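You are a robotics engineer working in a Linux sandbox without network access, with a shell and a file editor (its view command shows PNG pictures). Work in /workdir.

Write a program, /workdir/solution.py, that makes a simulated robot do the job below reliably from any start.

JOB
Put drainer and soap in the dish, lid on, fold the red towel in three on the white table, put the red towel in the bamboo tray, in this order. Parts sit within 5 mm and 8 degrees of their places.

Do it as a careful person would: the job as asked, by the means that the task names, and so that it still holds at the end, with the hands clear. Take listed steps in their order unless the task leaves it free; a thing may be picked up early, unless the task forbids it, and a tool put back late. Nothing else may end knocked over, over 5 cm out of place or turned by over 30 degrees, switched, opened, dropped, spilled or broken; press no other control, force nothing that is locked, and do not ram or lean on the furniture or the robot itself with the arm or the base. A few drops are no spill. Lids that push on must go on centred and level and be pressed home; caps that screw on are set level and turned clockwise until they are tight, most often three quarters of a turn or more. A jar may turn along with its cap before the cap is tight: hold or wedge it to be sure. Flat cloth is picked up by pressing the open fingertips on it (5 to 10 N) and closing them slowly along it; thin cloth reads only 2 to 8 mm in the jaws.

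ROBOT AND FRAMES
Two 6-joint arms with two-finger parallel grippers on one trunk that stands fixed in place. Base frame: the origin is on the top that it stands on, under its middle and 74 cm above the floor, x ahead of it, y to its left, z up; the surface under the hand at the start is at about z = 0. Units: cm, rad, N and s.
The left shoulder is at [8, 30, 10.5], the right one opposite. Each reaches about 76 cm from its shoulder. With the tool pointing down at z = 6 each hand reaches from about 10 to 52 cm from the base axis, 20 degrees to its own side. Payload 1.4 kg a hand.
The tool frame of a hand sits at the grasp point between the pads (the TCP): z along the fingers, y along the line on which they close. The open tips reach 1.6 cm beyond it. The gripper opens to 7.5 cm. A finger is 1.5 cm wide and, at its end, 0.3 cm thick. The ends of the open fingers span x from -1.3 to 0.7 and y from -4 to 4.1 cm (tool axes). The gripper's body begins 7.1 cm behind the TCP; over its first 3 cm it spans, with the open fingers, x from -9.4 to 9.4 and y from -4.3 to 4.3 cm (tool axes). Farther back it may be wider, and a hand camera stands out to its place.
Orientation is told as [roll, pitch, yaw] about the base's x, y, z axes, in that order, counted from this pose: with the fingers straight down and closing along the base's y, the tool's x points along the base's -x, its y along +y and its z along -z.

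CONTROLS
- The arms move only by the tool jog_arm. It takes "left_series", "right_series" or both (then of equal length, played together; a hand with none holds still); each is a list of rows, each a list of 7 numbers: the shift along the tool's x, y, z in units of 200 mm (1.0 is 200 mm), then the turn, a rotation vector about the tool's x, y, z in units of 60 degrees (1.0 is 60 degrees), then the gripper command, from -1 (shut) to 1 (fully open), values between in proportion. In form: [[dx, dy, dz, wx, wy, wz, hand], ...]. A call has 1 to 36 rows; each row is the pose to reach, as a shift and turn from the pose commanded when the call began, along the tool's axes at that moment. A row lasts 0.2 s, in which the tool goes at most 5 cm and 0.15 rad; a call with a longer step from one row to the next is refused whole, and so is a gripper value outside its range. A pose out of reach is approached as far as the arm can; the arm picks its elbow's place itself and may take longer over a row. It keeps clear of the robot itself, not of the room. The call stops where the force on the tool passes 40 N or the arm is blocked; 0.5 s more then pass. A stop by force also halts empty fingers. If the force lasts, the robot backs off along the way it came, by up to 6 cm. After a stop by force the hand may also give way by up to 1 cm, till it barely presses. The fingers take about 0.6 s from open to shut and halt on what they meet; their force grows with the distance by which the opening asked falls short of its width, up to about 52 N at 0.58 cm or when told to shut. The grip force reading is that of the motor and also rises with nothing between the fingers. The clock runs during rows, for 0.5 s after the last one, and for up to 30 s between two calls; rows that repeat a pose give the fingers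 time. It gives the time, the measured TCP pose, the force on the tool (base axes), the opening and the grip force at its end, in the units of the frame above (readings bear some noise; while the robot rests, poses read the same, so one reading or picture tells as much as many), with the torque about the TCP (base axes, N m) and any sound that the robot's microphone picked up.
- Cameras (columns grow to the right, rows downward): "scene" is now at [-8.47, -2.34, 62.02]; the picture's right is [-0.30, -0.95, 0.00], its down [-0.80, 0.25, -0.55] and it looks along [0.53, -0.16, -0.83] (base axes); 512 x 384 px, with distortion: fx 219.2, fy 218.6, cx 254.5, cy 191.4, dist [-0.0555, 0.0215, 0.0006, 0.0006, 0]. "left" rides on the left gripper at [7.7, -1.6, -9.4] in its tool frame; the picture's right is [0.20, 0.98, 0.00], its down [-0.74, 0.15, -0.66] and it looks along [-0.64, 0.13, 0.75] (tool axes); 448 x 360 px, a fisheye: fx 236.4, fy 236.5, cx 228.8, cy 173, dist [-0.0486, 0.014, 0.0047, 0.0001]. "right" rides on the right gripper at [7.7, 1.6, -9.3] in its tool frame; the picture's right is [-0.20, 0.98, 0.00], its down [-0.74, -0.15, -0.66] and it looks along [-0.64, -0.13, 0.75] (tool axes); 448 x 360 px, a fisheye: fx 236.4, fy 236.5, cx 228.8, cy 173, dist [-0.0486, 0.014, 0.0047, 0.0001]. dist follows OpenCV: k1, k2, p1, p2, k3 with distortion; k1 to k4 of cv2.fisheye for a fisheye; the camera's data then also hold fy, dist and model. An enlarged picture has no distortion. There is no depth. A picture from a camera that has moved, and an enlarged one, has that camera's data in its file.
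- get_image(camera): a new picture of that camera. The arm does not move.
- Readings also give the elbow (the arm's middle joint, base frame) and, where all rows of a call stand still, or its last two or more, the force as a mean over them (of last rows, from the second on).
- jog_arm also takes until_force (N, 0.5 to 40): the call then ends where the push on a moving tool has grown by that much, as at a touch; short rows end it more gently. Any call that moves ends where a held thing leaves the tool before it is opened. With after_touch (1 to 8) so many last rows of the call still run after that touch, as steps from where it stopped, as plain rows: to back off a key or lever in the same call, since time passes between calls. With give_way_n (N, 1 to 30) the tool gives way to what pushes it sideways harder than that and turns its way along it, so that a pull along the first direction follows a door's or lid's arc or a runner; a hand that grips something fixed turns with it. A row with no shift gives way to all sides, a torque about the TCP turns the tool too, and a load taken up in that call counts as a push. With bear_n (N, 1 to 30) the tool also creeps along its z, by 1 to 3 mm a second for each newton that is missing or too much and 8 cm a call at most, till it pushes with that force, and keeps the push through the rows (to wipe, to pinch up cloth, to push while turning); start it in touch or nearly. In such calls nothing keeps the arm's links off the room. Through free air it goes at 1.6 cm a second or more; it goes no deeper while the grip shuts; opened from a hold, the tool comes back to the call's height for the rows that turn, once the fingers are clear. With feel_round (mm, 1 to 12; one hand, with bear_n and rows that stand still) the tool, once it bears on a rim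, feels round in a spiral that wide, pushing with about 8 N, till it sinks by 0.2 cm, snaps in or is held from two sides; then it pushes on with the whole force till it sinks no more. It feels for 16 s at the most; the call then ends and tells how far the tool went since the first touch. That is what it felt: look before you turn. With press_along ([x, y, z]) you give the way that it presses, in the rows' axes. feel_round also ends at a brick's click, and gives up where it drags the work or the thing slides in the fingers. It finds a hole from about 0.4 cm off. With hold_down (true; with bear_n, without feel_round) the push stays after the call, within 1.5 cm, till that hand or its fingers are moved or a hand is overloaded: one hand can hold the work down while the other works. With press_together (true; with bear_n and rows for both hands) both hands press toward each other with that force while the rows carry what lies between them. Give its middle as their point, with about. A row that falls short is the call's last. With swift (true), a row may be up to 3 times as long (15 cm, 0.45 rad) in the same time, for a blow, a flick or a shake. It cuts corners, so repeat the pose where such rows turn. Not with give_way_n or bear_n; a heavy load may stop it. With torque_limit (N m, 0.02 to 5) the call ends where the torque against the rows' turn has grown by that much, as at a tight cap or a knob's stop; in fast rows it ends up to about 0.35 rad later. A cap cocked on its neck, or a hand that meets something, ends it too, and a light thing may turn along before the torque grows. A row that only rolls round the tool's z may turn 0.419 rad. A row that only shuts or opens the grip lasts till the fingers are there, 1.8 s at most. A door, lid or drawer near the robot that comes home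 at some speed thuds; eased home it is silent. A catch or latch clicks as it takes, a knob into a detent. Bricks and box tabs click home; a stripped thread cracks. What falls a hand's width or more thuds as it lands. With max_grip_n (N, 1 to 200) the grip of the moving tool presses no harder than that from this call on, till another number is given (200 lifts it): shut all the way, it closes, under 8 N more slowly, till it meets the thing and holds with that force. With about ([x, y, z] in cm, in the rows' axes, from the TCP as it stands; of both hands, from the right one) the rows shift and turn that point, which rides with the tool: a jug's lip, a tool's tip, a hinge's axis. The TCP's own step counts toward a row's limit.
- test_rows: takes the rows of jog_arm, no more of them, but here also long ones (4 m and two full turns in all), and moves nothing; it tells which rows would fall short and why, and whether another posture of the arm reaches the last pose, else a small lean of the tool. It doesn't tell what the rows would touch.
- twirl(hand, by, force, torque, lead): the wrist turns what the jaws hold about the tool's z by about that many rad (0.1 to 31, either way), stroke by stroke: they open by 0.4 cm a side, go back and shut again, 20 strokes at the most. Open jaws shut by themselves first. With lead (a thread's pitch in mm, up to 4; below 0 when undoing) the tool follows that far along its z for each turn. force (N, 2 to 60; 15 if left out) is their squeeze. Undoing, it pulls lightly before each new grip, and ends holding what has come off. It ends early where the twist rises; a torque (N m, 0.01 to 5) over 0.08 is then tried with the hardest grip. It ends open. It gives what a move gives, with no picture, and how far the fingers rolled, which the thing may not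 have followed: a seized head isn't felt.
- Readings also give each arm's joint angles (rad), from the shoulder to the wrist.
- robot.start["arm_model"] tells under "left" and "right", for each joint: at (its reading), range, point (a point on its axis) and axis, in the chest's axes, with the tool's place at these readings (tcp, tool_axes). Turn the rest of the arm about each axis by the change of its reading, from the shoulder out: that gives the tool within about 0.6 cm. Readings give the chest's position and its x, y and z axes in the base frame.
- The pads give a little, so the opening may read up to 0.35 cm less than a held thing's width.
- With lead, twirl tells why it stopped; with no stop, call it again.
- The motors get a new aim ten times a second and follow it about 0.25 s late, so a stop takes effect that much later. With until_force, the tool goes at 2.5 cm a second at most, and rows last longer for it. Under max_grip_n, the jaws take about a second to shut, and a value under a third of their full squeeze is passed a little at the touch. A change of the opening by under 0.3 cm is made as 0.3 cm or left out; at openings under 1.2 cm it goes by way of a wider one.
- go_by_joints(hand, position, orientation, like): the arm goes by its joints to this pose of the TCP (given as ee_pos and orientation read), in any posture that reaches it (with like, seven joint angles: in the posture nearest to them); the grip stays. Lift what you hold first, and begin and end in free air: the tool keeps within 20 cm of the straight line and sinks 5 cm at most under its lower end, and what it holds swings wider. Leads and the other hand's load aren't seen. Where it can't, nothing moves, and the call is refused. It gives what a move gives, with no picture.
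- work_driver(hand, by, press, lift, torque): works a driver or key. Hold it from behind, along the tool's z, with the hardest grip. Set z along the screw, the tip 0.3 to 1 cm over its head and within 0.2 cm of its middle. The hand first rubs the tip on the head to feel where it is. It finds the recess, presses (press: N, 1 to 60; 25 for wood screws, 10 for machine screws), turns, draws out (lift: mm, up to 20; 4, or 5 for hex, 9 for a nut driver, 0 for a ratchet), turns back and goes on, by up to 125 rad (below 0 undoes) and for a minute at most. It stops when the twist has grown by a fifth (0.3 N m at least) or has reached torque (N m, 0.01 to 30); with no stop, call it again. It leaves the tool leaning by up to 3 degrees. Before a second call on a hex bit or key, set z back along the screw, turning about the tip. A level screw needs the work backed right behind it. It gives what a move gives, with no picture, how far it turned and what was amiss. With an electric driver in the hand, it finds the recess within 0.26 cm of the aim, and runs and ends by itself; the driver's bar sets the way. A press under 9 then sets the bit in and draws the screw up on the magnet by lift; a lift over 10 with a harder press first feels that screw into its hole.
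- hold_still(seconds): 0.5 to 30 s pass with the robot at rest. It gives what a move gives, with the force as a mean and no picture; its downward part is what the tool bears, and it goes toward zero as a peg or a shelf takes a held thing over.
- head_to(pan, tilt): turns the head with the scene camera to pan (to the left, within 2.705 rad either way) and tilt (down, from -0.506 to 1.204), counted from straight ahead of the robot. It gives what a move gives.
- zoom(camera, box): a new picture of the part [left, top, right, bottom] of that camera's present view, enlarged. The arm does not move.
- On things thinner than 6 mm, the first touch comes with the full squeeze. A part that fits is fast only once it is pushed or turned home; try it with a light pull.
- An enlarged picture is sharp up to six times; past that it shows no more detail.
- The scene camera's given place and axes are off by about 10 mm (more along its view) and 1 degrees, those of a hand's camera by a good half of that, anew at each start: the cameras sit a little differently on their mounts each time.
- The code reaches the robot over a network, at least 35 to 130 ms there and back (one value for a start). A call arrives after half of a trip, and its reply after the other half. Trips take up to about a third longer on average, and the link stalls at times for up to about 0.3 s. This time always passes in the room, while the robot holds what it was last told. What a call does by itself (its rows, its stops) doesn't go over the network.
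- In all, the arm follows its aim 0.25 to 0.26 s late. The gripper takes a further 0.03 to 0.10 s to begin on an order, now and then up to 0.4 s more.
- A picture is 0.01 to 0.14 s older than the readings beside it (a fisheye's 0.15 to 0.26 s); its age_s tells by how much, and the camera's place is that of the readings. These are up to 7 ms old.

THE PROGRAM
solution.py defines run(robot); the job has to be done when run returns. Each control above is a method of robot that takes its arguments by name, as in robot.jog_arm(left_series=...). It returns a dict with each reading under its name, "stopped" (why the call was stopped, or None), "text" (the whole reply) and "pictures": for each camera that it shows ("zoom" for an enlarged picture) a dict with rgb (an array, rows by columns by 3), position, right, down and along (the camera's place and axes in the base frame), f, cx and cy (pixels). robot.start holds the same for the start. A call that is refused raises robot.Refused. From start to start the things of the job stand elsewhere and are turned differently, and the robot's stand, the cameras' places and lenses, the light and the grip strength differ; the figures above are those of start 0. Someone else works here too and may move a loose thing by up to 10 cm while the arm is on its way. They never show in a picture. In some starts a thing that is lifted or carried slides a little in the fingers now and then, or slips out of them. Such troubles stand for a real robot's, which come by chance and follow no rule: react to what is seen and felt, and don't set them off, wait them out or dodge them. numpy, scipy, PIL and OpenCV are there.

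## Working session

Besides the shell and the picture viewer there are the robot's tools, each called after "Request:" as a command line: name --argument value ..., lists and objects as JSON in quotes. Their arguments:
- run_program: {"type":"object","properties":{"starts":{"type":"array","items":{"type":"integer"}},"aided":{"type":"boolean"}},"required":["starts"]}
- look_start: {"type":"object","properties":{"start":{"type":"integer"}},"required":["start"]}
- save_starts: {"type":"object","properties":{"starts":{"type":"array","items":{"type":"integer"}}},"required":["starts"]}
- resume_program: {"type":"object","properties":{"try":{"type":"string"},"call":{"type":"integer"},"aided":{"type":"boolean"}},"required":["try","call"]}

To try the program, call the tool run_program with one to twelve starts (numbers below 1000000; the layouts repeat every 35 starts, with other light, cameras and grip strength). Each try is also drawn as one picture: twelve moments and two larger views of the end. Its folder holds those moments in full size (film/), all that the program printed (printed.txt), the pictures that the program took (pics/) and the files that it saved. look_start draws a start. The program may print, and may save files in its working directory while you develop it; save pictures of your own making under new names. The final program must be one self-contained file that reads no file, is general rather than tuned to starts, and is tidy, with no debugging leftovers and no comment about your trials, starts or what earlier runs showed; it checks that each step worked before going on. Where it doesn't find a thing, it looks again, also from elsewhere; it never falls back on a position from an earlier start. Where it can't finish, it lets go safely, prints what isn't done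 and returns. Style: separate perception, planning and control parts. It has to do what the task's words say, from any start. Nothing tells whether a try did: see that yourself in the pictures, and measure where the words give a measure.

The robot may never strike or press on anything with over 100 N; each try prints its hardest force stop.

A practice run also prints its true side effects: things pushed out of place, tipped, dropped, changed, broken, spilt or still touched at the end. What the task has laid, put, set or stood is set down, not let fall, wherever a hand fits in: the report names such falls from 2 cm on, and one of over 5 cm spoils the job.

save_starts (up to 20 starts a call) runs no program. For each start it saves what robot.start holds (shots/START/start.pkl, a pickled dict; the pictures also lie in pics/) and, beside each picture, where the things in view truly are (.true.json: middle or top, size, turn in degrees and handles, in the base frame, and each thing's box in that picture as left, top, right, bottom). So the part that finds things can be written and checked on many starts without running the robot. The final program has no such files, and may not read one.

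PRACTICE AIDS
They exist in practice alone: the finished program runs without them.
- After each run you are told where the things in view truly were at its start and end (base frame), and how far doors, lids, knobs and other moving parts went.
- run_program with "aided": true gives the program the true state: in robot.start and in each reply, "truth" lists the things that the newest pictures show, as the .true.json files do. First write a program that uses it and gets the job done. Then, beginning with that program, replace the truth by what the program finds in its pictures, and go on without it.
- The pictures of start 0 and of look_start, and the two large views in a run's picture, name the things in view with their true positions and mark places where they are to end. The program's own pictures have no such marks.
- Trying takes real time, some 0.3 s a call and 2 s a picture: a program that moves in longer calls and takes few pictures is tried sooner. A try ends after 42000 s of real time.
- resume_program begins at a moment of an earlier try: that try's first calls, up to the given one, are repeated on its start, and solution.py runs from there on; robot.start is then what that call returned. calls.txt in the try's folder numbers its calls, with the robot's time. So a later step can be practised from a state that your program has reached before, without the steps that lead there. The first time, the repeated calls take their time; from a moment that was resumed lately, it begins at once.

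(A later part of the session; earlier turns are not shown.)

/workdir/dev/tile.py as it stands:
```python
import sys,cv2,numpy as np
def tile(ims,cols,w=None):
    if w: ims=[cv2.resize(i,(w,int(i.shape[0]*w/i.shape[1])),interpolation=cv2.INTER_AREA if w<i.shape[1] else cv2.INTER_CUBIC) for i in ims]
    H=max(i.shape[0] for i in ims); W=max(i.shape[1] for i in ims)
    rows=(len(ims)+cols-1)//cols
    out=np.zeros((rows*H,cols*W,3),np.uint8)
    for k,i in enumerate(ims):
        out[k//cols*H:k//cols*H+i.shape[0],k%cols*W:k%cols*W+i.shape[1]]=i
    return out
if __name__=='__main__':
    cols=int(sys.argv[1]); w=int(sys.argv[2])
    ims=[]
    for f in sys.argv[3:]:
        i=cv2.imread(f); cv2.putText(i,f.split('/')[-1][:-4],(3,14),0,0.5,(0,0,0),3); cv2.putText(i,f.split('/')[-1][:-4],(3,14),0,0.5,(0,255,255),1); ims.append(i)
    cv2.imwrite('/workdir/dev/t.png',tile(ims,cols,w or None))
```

```bash
cd /workdir; d=$(ls -d runs/*/ | tail -1); echo $d; grep -E "aimed| M |lifted|CRASH|FAILED|Error|failed" $d/out.txt | cut -c1-200; python3 dev/tile.py 5 300 $(ls $d/*.jpg | grep -E "pressed_left|lifted_left|leg|towel" | tail -n +3)
```

```text
runs/027_start38/
19 196s/22 CRASH ll last):
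AttributeError: 'NoneType' object has no attribute 'items'Traceback (most recent call last):
  File "/workdir/dev/tile.py", line 15, in <module>
    cv2.imwrite('/workdir/dev/t.png',tile(ims,cols,w or None))
                                     ~~~~^^^^^^^^^^^^^^^^^^^^
  File "/workdir/dev/tile.py", line 4, in tile
    H=max(i.shape[0] for i in ims); W=max(i.shape[1] for i in ims)
ValueError: max() iterable argument is empty
```

View /workdir/dev/t.png

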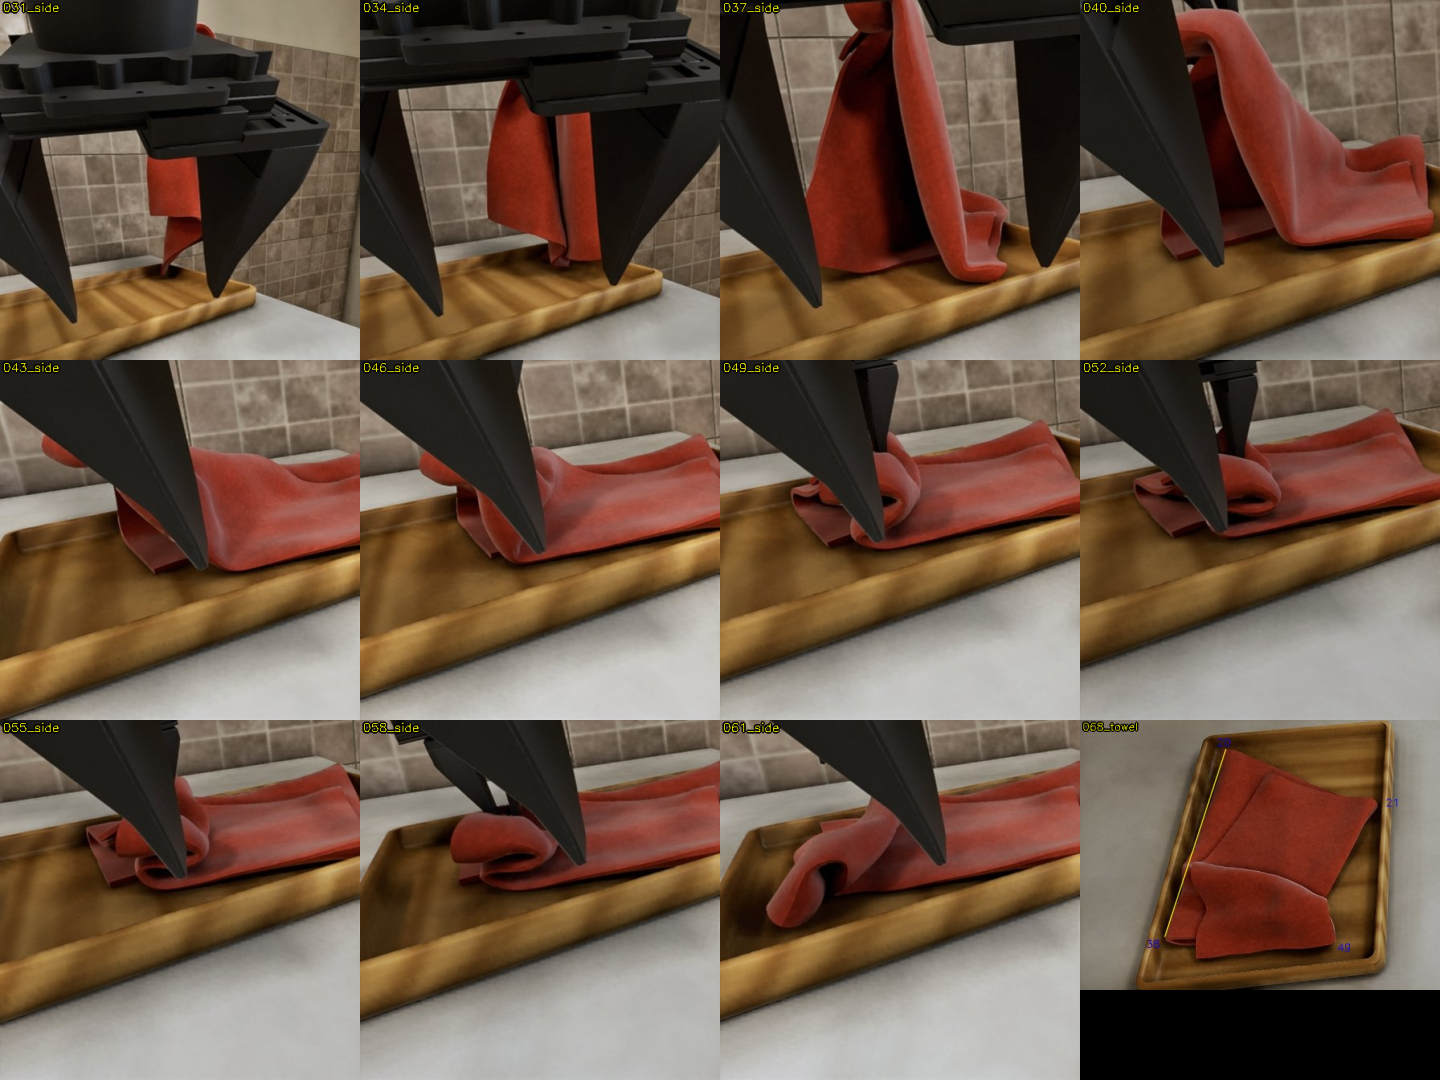

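```bash
cd /workdir && wc -l dev/src/*.py && cat dev/mk.sh
```

```text
    23 dev/src/10_head.py
   249 dev/src/20_geom.py
   125 dev/src/30_control.py
   279 dev/src/40_percep.py
   185 dev/src/42_things.py
   122 dev/src/44_scene.py
   156 dev/src/45_towel.py
    90 dev/src/50_plan.py
   178 dev/src/52_plan_parts.py
   317 dev/src/54_plan_towel.py
   251 dev/src/60_job.py
   165 dev/src/62_job_towel.py
  2140 total
#!/bin/bash
cd /workdir; cat dev/src/*.py dev/spy.py $(for x in "$@"; do echo dev/exp/$x.py; done) > solution.py && python3 -m py_compile solution.py
```

```bash
cd /workdir && cat dev/src/10_head.py dev/src/20_geom.py dev/src/30_control.py
```

```text
"""Assemble the soap dish, fold the towel in three and lay it in the tray.

Lengths are in cm and angles in rad, in the robot's base frame. A pose is a pair (position, rotation matrix).
The file has five parts: geometry, control, perception, planning and the job itself.
"""
import itertools
from dataclasses import dataclass, field, replace

import cv2
import numpy as np
from scipy import ndimage
from scipy.optimize import least_squares
from scipy.spatial.transform import Rotation

HANDS = ("left", "right")
SIDE = {"left": 1.0, "right": -1.0}
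UP = np.array([0.0, 0.0, 1.0])


class Failed(Exception):
    """A step did not work out."""


# ======================================================================================================================
# Geometry and the model of the arms
# ======================================================================================================================

DOWN = np.diag([-1.0, 1.0, -1.0])
OPEN = 7.5
TIP = np.array([0.1, 0.0, 1.6])
SHOULDER_HEIGHT, SHOULDER_OUT = 10.48, 2.0
UPPER_ARM, FOREARM, WRIST, ELBOW_BEND = 26.4, 25.23, 7.4, 0.2403
WRIST_TO_TCP = np.array([4.41, 0.0, 16.63])
LIMITS = np.array([[-2.58, 3.02], [-1.536, 2.059], [0.5, 3.054], [-1.536, 1.536], [0.035, 3.107], [-2.059, 2.059]])
DEAD_BAND = np.array([0.006, 0.013, 0.010, 0.011, 0.002, 0.006])
STIFFNESS = np.array([8000.0, 8000.0, 8000.0, 1000.0, 1000.0, 1000.0])
PARKED = np.array([0.0, -0.62, 1.42, 1.0, np.pi / 2, 0.0])
LOOKOUT = np.array([0.0, 0.1, 1.25, 1.5, np.pi / 2, 0.0])
POLE_RADIUS = 2.2

# Spheres that cover an arm: link (0 base, 1 upper arm, 2 forearm, 3 wrist, 4 tool), place in its frame, radius.
ARM_SPHERES = np.array([
    [0, 0, 0, 2, 6], [0, 0, 0, 6, 5.9], [0, 1.9, 0, 9.1, 5.9], [0, 0, 7, 0, 3], [0, 1.3, -7.7, 1.1, 4.7],
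    [1, 0, 0, 5.5, 4.8], [1, 0, 0, 14, 3.6], [1, 0, 0, 21, 4.4], [1, 0, 0, 26.4, 5],
    [2, -3, -1.5, 6, 4.3], [2, -2.1, 0.5, 12, 3], [2, -2, 0.5, 17, 2.8], [2, -1.8, 0.5, 22, 2.6],
    [3, -0.6, -1, -0.4, 3.5], [3, -0.6, -1, 5.6, 3], [3, -7.4, 0, 7.2, 3.1],
    [4, -4.4, 0, -14.3, 3.2], [4, -4.4, 0, -10, 3.2], [4, -8.4, 4, -8.5, 2], [4, -8.4, -4, -8.5, 2],
    [4, -0.8, 3.3, -8.3, 1.9], [4, -0.8, -3.3, -8.3, 1.9], [4, 3.5, -0.8, -10.5, 1.3], [4, 7.9, -1.7, -10.5, 2.2]])
LINK = ARM_SPHERES[:, 0].astype(int)
RADII = ARM_SPHERES[:, 4]
OWN_BODY = np.flatnonzero((LINK == 0) | ((LINK == 1) & (ARM_SPHERES[:, 3] < 18)))
OWN_HAND = np.flatnonzero(LINK >= 3)


def turn_about(axis, angle):
    """Rotation matrices about a base axis (0, 1, 2) for an angle or an array of them."""
    angle = np.asarray(angle, float)
    first, second = (axis + 1) % 3, (axis + 2) % 3
    out = np.zeros(angle.shape + (3, 3))
    out[..., axis, axis] = 1.0
    out[..., first, first] = out[..., second, second] = np.cos(angle)
    out[..., second, first] = np.sin(angle)
    out[..., first, second] = -np.sin(angle)
    return out


def rotation_vector(rot):
    return Rotation.from_matrix(rot).as_rotvec()


def rotation_matrix(vector):
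    return Rotation.from_rotvec(vector).as_matrix()


def unit(vector):
    return np.asarray(vector, float) / np.linalg.norm(vector, axis=-1, keepdims=True)


def heading(vector):
    return np.arctan2(vector[..., 1], vector[..., 0])


def direction(angle):
    return np.stack([np.cos(angle), np.sin(angle)], -1)


def normal(vector):
    """A plane vector turned left by a right angle."""
    return np.stack([-vector[..., 1], vector[..., 0]], -1)


def wrap(angle, period=2 * np.pi):
    return (angle + period / 2) % period - period / 2


def at_height(xy, z):
    xy = np.asarray(xy, float)[..., :2]
    return np.concatenate([xy, np.broadcast_to(z, xy.shape[:-1])[..., None]], -1)


def tool_axes(yaw, tilt=0.0, toward=None):
    """The fingers down and turned by yaw, then swung up by tilt so that they point to the heading `toward`."""
    toward = yaw if toward is None else toward
    return turn_about(2, toward) @ turn_about(1, -np.asarray(tilt)) @ turn_about(2, np.asarray(yaw) - toward) @ DOWN


def standing(xy, yaw, height=0.0):
    return at_height(xy, height), turn_about(2, yaw)


def yaw_of(pose):
    return heading(pose[1][..., 0])


def placed(points, pose):
    return pose[0] + points @ pose[1].T


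def compose(outer, inner):
    return placed(inner[0], outer), outer[1] @ inner[1]


def inverted(pose):
    return -pose[0] @ pose[1], pose[1].T


def raised(pose, by):
    return pose[0] + by * UP, pose[1]


def distance(first, second):
    """How far apart two places are, seen from above."""
    return np.linalg.norm(np.asarray(first, float)[..., :2] - np.asarray(second, float)[..., :2], axis=-1)


def square_grid(centre, half, step):
    line = np.arange(-half, half + step / 2, step)
    return np.asarray(centre, float)[:2] + np.stack(np.meshgrid(line, line), -1)


def hinge(value):
    return np.maximum(value, 0)


def at_site(sites, ahead, across):
    """A point given in the axes of a site, which is a place on the table with a heading: (x, y, yaw)."""
    along = direction(sites[..., 2])
    return sites[..., :2] + np.asarray(ahead)[..., None] * along + np.asarray(across)[..., None] * normal(along)


def site_between(left, right):
    return np.append((left[:2] + right[:2]) / 2, heading(normal(right - left)))


def blend(first, second, share):
    """The pose that lies this share of the way from the first to the second."""
    turn = rotation_vector(first[1].T @ second[1])
    return first[0] + (second[0] - first[0]) * share, first[1] @ rotation_matrix(turn * share)


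def tip_of(pose):
    """The point between the fingertips."""
    return pose[0] + pose[1] @ TIP


def tcp_for(tip, rot):
    return np.asarray(tip, float) - rot @ TIP


def arm_base(hand):
    return np.array([6.0, 30.0 * SIDE[hand], 0.0])


def bearing(hand, point):
    return heading(np.asarray(point, float)[..., :2] - arm_base(hand)[:2])


def link_frames(hand, joints):
    """Origins and axes of the five links, the tool last, for one set of joint angles or an array of them."""
    q = np.moveaxis(np.asarray(joints, float), -1, 0)
    base = turn_about(2, -SIDE[hand] * q[0])
    upper = base @ turn_about(1, q[1])
    fore = base @ turn_about(1, q[1] + q[2] - ELBOW_BEND)
    wrist = base @ turn_about(1, q[1] + q[2] + q[3])
    tool = wrist @ turn_about(0, -SIDE[hand] * (q[4] - np.pi / 2)) @ turn_about(2, -SIDE[hand] * q[5])
    shoulder = arm_base(hand) + SHOULDER_HEIGHT * UP + SHOULDER_OUT * base[..., 0]
    elbow = shoulder + UPPER_ARM * upper[..., 2]
    knuckle = elbow + FOREARM * fore[..., 2]
    tcp = knuckle + WRIST * wrist[..., 2] + tool @ WRIST_TO_TCP
    origins = np.stack([np.broadcast_to(arm_base(hand), tcp.shape), shoulder, elbow, knuckle, tcp], -2)
    return origins, np.stack([base, upper, fore, wrist, tool], -3)


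def forward(hand, joints):
    origins, axes = link_frames(hand, joints)
    return origins[..., 4, :], axes[..., 4, :, :]


def inverse(hand, position, rot):
    """Joint angles (elbow up) for one pose or an array of them; NaN where the arm is too short."""
    wrist = position - rot @ WRIST_TO_TCP - arm_base(hand) - SHOULDER_HEIGHT * UP
    azimuth = heading(wrist)
    local = turn_about(2, -azimuth) @ rot
    pitch = np.arctan2(local[..., 0, 2], local[..., 2, 2]) % (2 * np.pi)
    sideways = -np.arcsin(np.clip(local[..., 1, 2], -1, 1))
    roll = np.arctan2(local[..., 1, 0], local[..., 1, 1])
    out = np.hypot(wrist[..., 0], wrist[..., 1]) - SHOULDER_OUT - WRIST * np.sin(pitch)
    up = wrist[..., 2] - WRIST * np.cos(pitch)
    cosine = (out ** 2 + up ** 2 - UPPER_ARM ** 2 - FOREARM ** 2) / (2 * UPPER_ARM * FOREARM)
    cosine = np.where(np.abs(cosine) <= 1, cosine, np.nan)
    elbow = np.arccos(cosine)
    shoulder = np.arctan2(out, up) - np.arctan2(FOREARM * np.sin(elbow), UPPER_ARM + FOREARM * cosine)
    return np.stack([-SIDE[hand] * azimuth, shoulder, elbow + ELBOW_BEND, pitch - shoulder - elbow - ELBOW_BEND,
                     np.pi / 2 - SIDE[hand] * sideways, -SIDE[hand] * roll], -1)


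def joint_room(joints):
    """How far the joints are from their nearest end; negative where the pose is out of reach."""
    return np.nan_to_num(np.minimum(joints - LIMITS[:, 0], LIMITS[:, 1] - joints).min(-1), nan=-1.0)


def leaning(hand, pose, by):
    """The pose with the fingers swung outward, away from the arm's base."""
    return pose[0], rotation_matrix(-by * at_height(normal(direction(bearing(hand, pose[0]))), 0.0)) @ pose[1]


def reaching(hand, pose, most_lean):
    """Joint angles for a pose, with the tool leaning outward as little as it has to; None if that is too much."""
    options = (inverse(hand, *leaning(hand, pose, lean)) for lean in np.arange(0, most_lean + 1e-6, 0.02))
    return next((joints for joints in options if joint_room(joints) > 0.02), None)


def within_reach(hand, pose):
    """The pose with the tool leaning outward as far as it has to."""
    joints = reaching(hand, pose, 0.6)
    return pose if joints is None else forward(hand, joints)


def pressing(hand, pose, force):
    """The command with which soft joints press the fingertips, which rest at this pose, straight down with this force."""
    joints = inverse(hand, *pose[:2])
    levers = (tip_of(forward(hand, joints + 1e-4 * np.eye(6))) - tip_of(forward(hand, joints)))[:, 2] / 1e-4
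    return (*forward(hand, np.clip(joints - force * levers / STIFFNESS, *(LIMITS.T + [[0.01], [-0.01]]))), *pose[2:])


def arm_spheres(hand, joints, opening=0.0):
    """Centres and radii of spheres that cover the arm; the last eight are the fingers, the very last two their tips."""
    origins, axes = link_frames(hand, np.nan_to_num(joints))
    half = opening / 2
    fingers = np.array([[x, side * (half + y), z, radius] for x, y, z, radius in
                        ((-2.6, 1.0, -5.5, 1.7), (-1.5, 0.7, -3.0, 1.3), (-0.7, 0.4, -0.8, 1.0), (-0.3, 0.1, 0.9, 0.7))
                        for side in (-1, 1)])
    places = np.vstack([ARM_SPHERES[:, 1:4] * [1, SIDE[hand], 1], fingers[:, :3]])
    links = np.append(LINK, [4] * len(fingers))
    centres = origins[..., links, :] + np.einsum("...kab,kb->...ka", axes[..., links, :, :], places)
    return centres, np.append(RADII, fingers[:, 3])


def sphere_gap(first, second):
    apart = np.linalg.norm(first[0][..., :, None, :] - second[0][..., None, :, :], axis=-1)
    return (apart - first[1][:, None] - second[1]).min((-1, -2))


def own_gap(spheres):
    """The least gap between an arm's hand and its own base, and between the arm and the camera pole."""
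    centres, radii = spheres
    hand = np.append(OWN_HAND, np.arange(len(RADII), len(radii)))
    to_base = sphere_gap((centres[..., hand, :], radii[hand]), (centres[..., OWN_BODY, :], radii[OWN_BODY]))
    pole = np.where(centres[..., 2] - radii < 4, 5.0, POLE_RADIUS)
    return np.minimum(to_base, (np.hypot(centres[..., 0], centres[..., 1]) - radii - pole).min(-1))


# ======================================================================================================================
# Control
# ======================================================================================================================

class Arms:
    """Moves the arms along paths of poses and keeps track of the pose and opening that each one was last told."""

    ROWS, ROW_SHIFT, ROW_TURN = 36, 4.9, 0.147
    SWING = np.array([0.7, 1, 1, 1, 1, 0.7])

    def __init__(self, robot):
        self.robot = robot
        self.reading = robot.start
        self.aim = {hand: self.pose(hand) for hand in HANDS}
        self.opening = {hand: OPEN if self.width(hand) > 1 else 0.0 for hand in HANDS}

    def pose(self, hand):
        turned = Rotation.from_euler("xyz", self.reading[f"{hand}_orientation"]).as_matrix()
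        return np.array(self.reading[f"{hand}_ee_pos"], float), turned @ DOWN

    def joints(self, hand):
        return np.delete(self.reading[f"{hand}_joint angles"], 2)

    def width(self, hand):
        return self.reading[f"{hand}_width"]

    def call(self, control, **arguments):
        reply = getattr(self.robot, control)(**arguments)
        if "left_ee_pos" in reply:
            self.reading = reply
        return reply

    def steps(self, paths, shift, turn):
        """Cuts paths of equal length into rows that both hands can play together."""
        rows = {hand: [] for hand in paths}
        last = {hand: (*self.aim[hand], self.opening[hand]) for hand in paths}
        for points in zip(*paths.values()):
            goals = {hand: (np.asarray(p[0], float), p[1], p[2] if len(p) > 2 else last[hand][2])
                     for hand, p in zip(paths, points)}
            count = max(max(np.linalg.norm(goal[0] - last[hand][0]) / shift,
                            np.linalg.norm(rotation_vector(last[hand][1].T @ goal[1])) / turn, 1)
                        for hand, goal in goals.items())
            count = int(np.ceil(count))
            for hand, goal in goals.items():
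                rows[hand] += [(*blend(last[hand], goal, (k + 1) / count), goal[2]) for k in range(count)]
            last = goals
        return rows

    def eased(self, hand, rows):
        """The rows with a start and a stop that take one swing of the hanging towel, and so don't set it swinging."""
        rows = [(*self.aim[hand], rows[0][2])] + rows
        progress = np.cumsum(np.convolve(np.ones(len(rows) - 1), self.SWING / self.SWING.sum()))
        index = np.minimum(progress.astype(int), len(rows) - 2)
        return [(*blend(rows[k], rows[k + 1], share), rows[k + 1][2]) for k, share in zip(index, progress - index)]

    def follow(self, paths, shift=ROW_SHIFT, turn=ROW_TURN, ease=False, **options):
        """Plays paths of (position, rotation[, opening]); tells whether they were played to the end."""
        rows = self.steps(paths, shift, turn)
        if ease:
            rows = {hand: self.eased(hand, series) for hand, series in rows.items()}
        for first in range(0, len(next(iter(rows.values()))), self.ROWS):
            chunk = {hand: series[first:first + self.ROWS] for hand, series in rows.items()}
            before = {hand: self.joints(hand) for hand in chunk}
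            series = {f"{hand}_series": [self.encode(hand, *row) for row in chunk[hand]] for hand in chunk}
            reply = self.call("jog_arm", **series, **options)
            cut_short = bool(reply["stopped"]) or "out of reach" in reply["text"]
            for hand in chunk:
                if not cut_short:
                    self.aim[hand], self.opening[hand] = chunk[hand][-1][:2], chunk[hand][-1][2]
                elif "on the row's line" in (reply["stopped"] or ""):
                    self.rest_on_path(hand, [(*self.aim[hand], self.opening[hand])] + chunk[hand])
                else:
                    self.opening[hand] = chunk[hand][0][2]
                    self.resync(hand, before[hand])
            if cut_short:
                return False
        return True

    def encode(self, hand, position, rot, opening):
        start, axes = self.aim[hand]
        row = [*(axes.T @ (position - start) / 20), *(rotation_vector(axes.T @ rot) / (np.pi / 3)),
               np.clip(2 * opening / OPEN - 1, -1, 1)]
        return [float(value) for value in row]

    def rest_on_path(self, hand, rows):
        """After a touch the command lies on the path, as far along as the tool got."""
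        points = [(*blend(a, b, share), b[2]) for a, b in zip(rows, rows[1:]) for share in np.linspace(0, 1, 8)]
        nearest = min(points, key=lambda point: np.linalg.norm(point[0] - self.pose(hand)[0]))
        self.aim[hand], self.opening[hand] = nearest[:2], nearest[2]

    def resync(self, hand, earlier_joints):
        """Works out the command from the readings: a joint trails it by its friction, the way that it last moved."""
        joints = self.joints(hand)
        self.aim[hand] = forward(hand, joints + DEAD_BAND * np.clip((joints - earlier_joints) / 0.01, -1, 1))

    def go(self, goals, **options):
        return self.follow({hand: [goal] for hand, goal in goals.items()}, **options)

    def shift(self, hand, by, **options):
        return self.go({hand: (self.aim[hand][0] + by, self.aim[hand][1])}, **options)

    def set_jaws(self, hands, opening, **options):
        return self.go({hand: (*self.aim[hand], opening) for hand in hands}, **options)

    def overshoot(self, hand, pose):
        """The command that brings the readings to this pose in spite of the joints' friction."""
        joints = reaching(hand, pose, 0.16)
        if joints is None:
            raise Failed(f"the {hand} hand cannot reach its aim")
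        return (*forward(hand, joints + DEAD_BAND * np.clip((joints - self.joints(hand)) / 0.004, -1, 1)), *pose[2:])

    def leading(self, hand, path):
        """The commands that keep the readings on a path of poses in spite of the joints' friction."""
        commands, last = [], self.joints(hand)
        lead = np.nan_to_num(inverse(hand, *self.aim[hand]) - last)
        for joints in (inverse(hand, *pose) for pose in path):
            lead, last = np.clip(lead + DEAD_BAND * (joints - last) / 0.004, -DEAD_BAND, DEAD_BAND), joints
            commands.append(forward(hand, joints + lead))
        return commands

    def settle(self, goals, shift=2.0, **options):
        """A short, straight move that ends with the readings, rather than the command, at the goals."""
        return self.go({hand: self.overshoot(hand, goal) for hand, goal in goals.items()}, shift=shift, **options)
```

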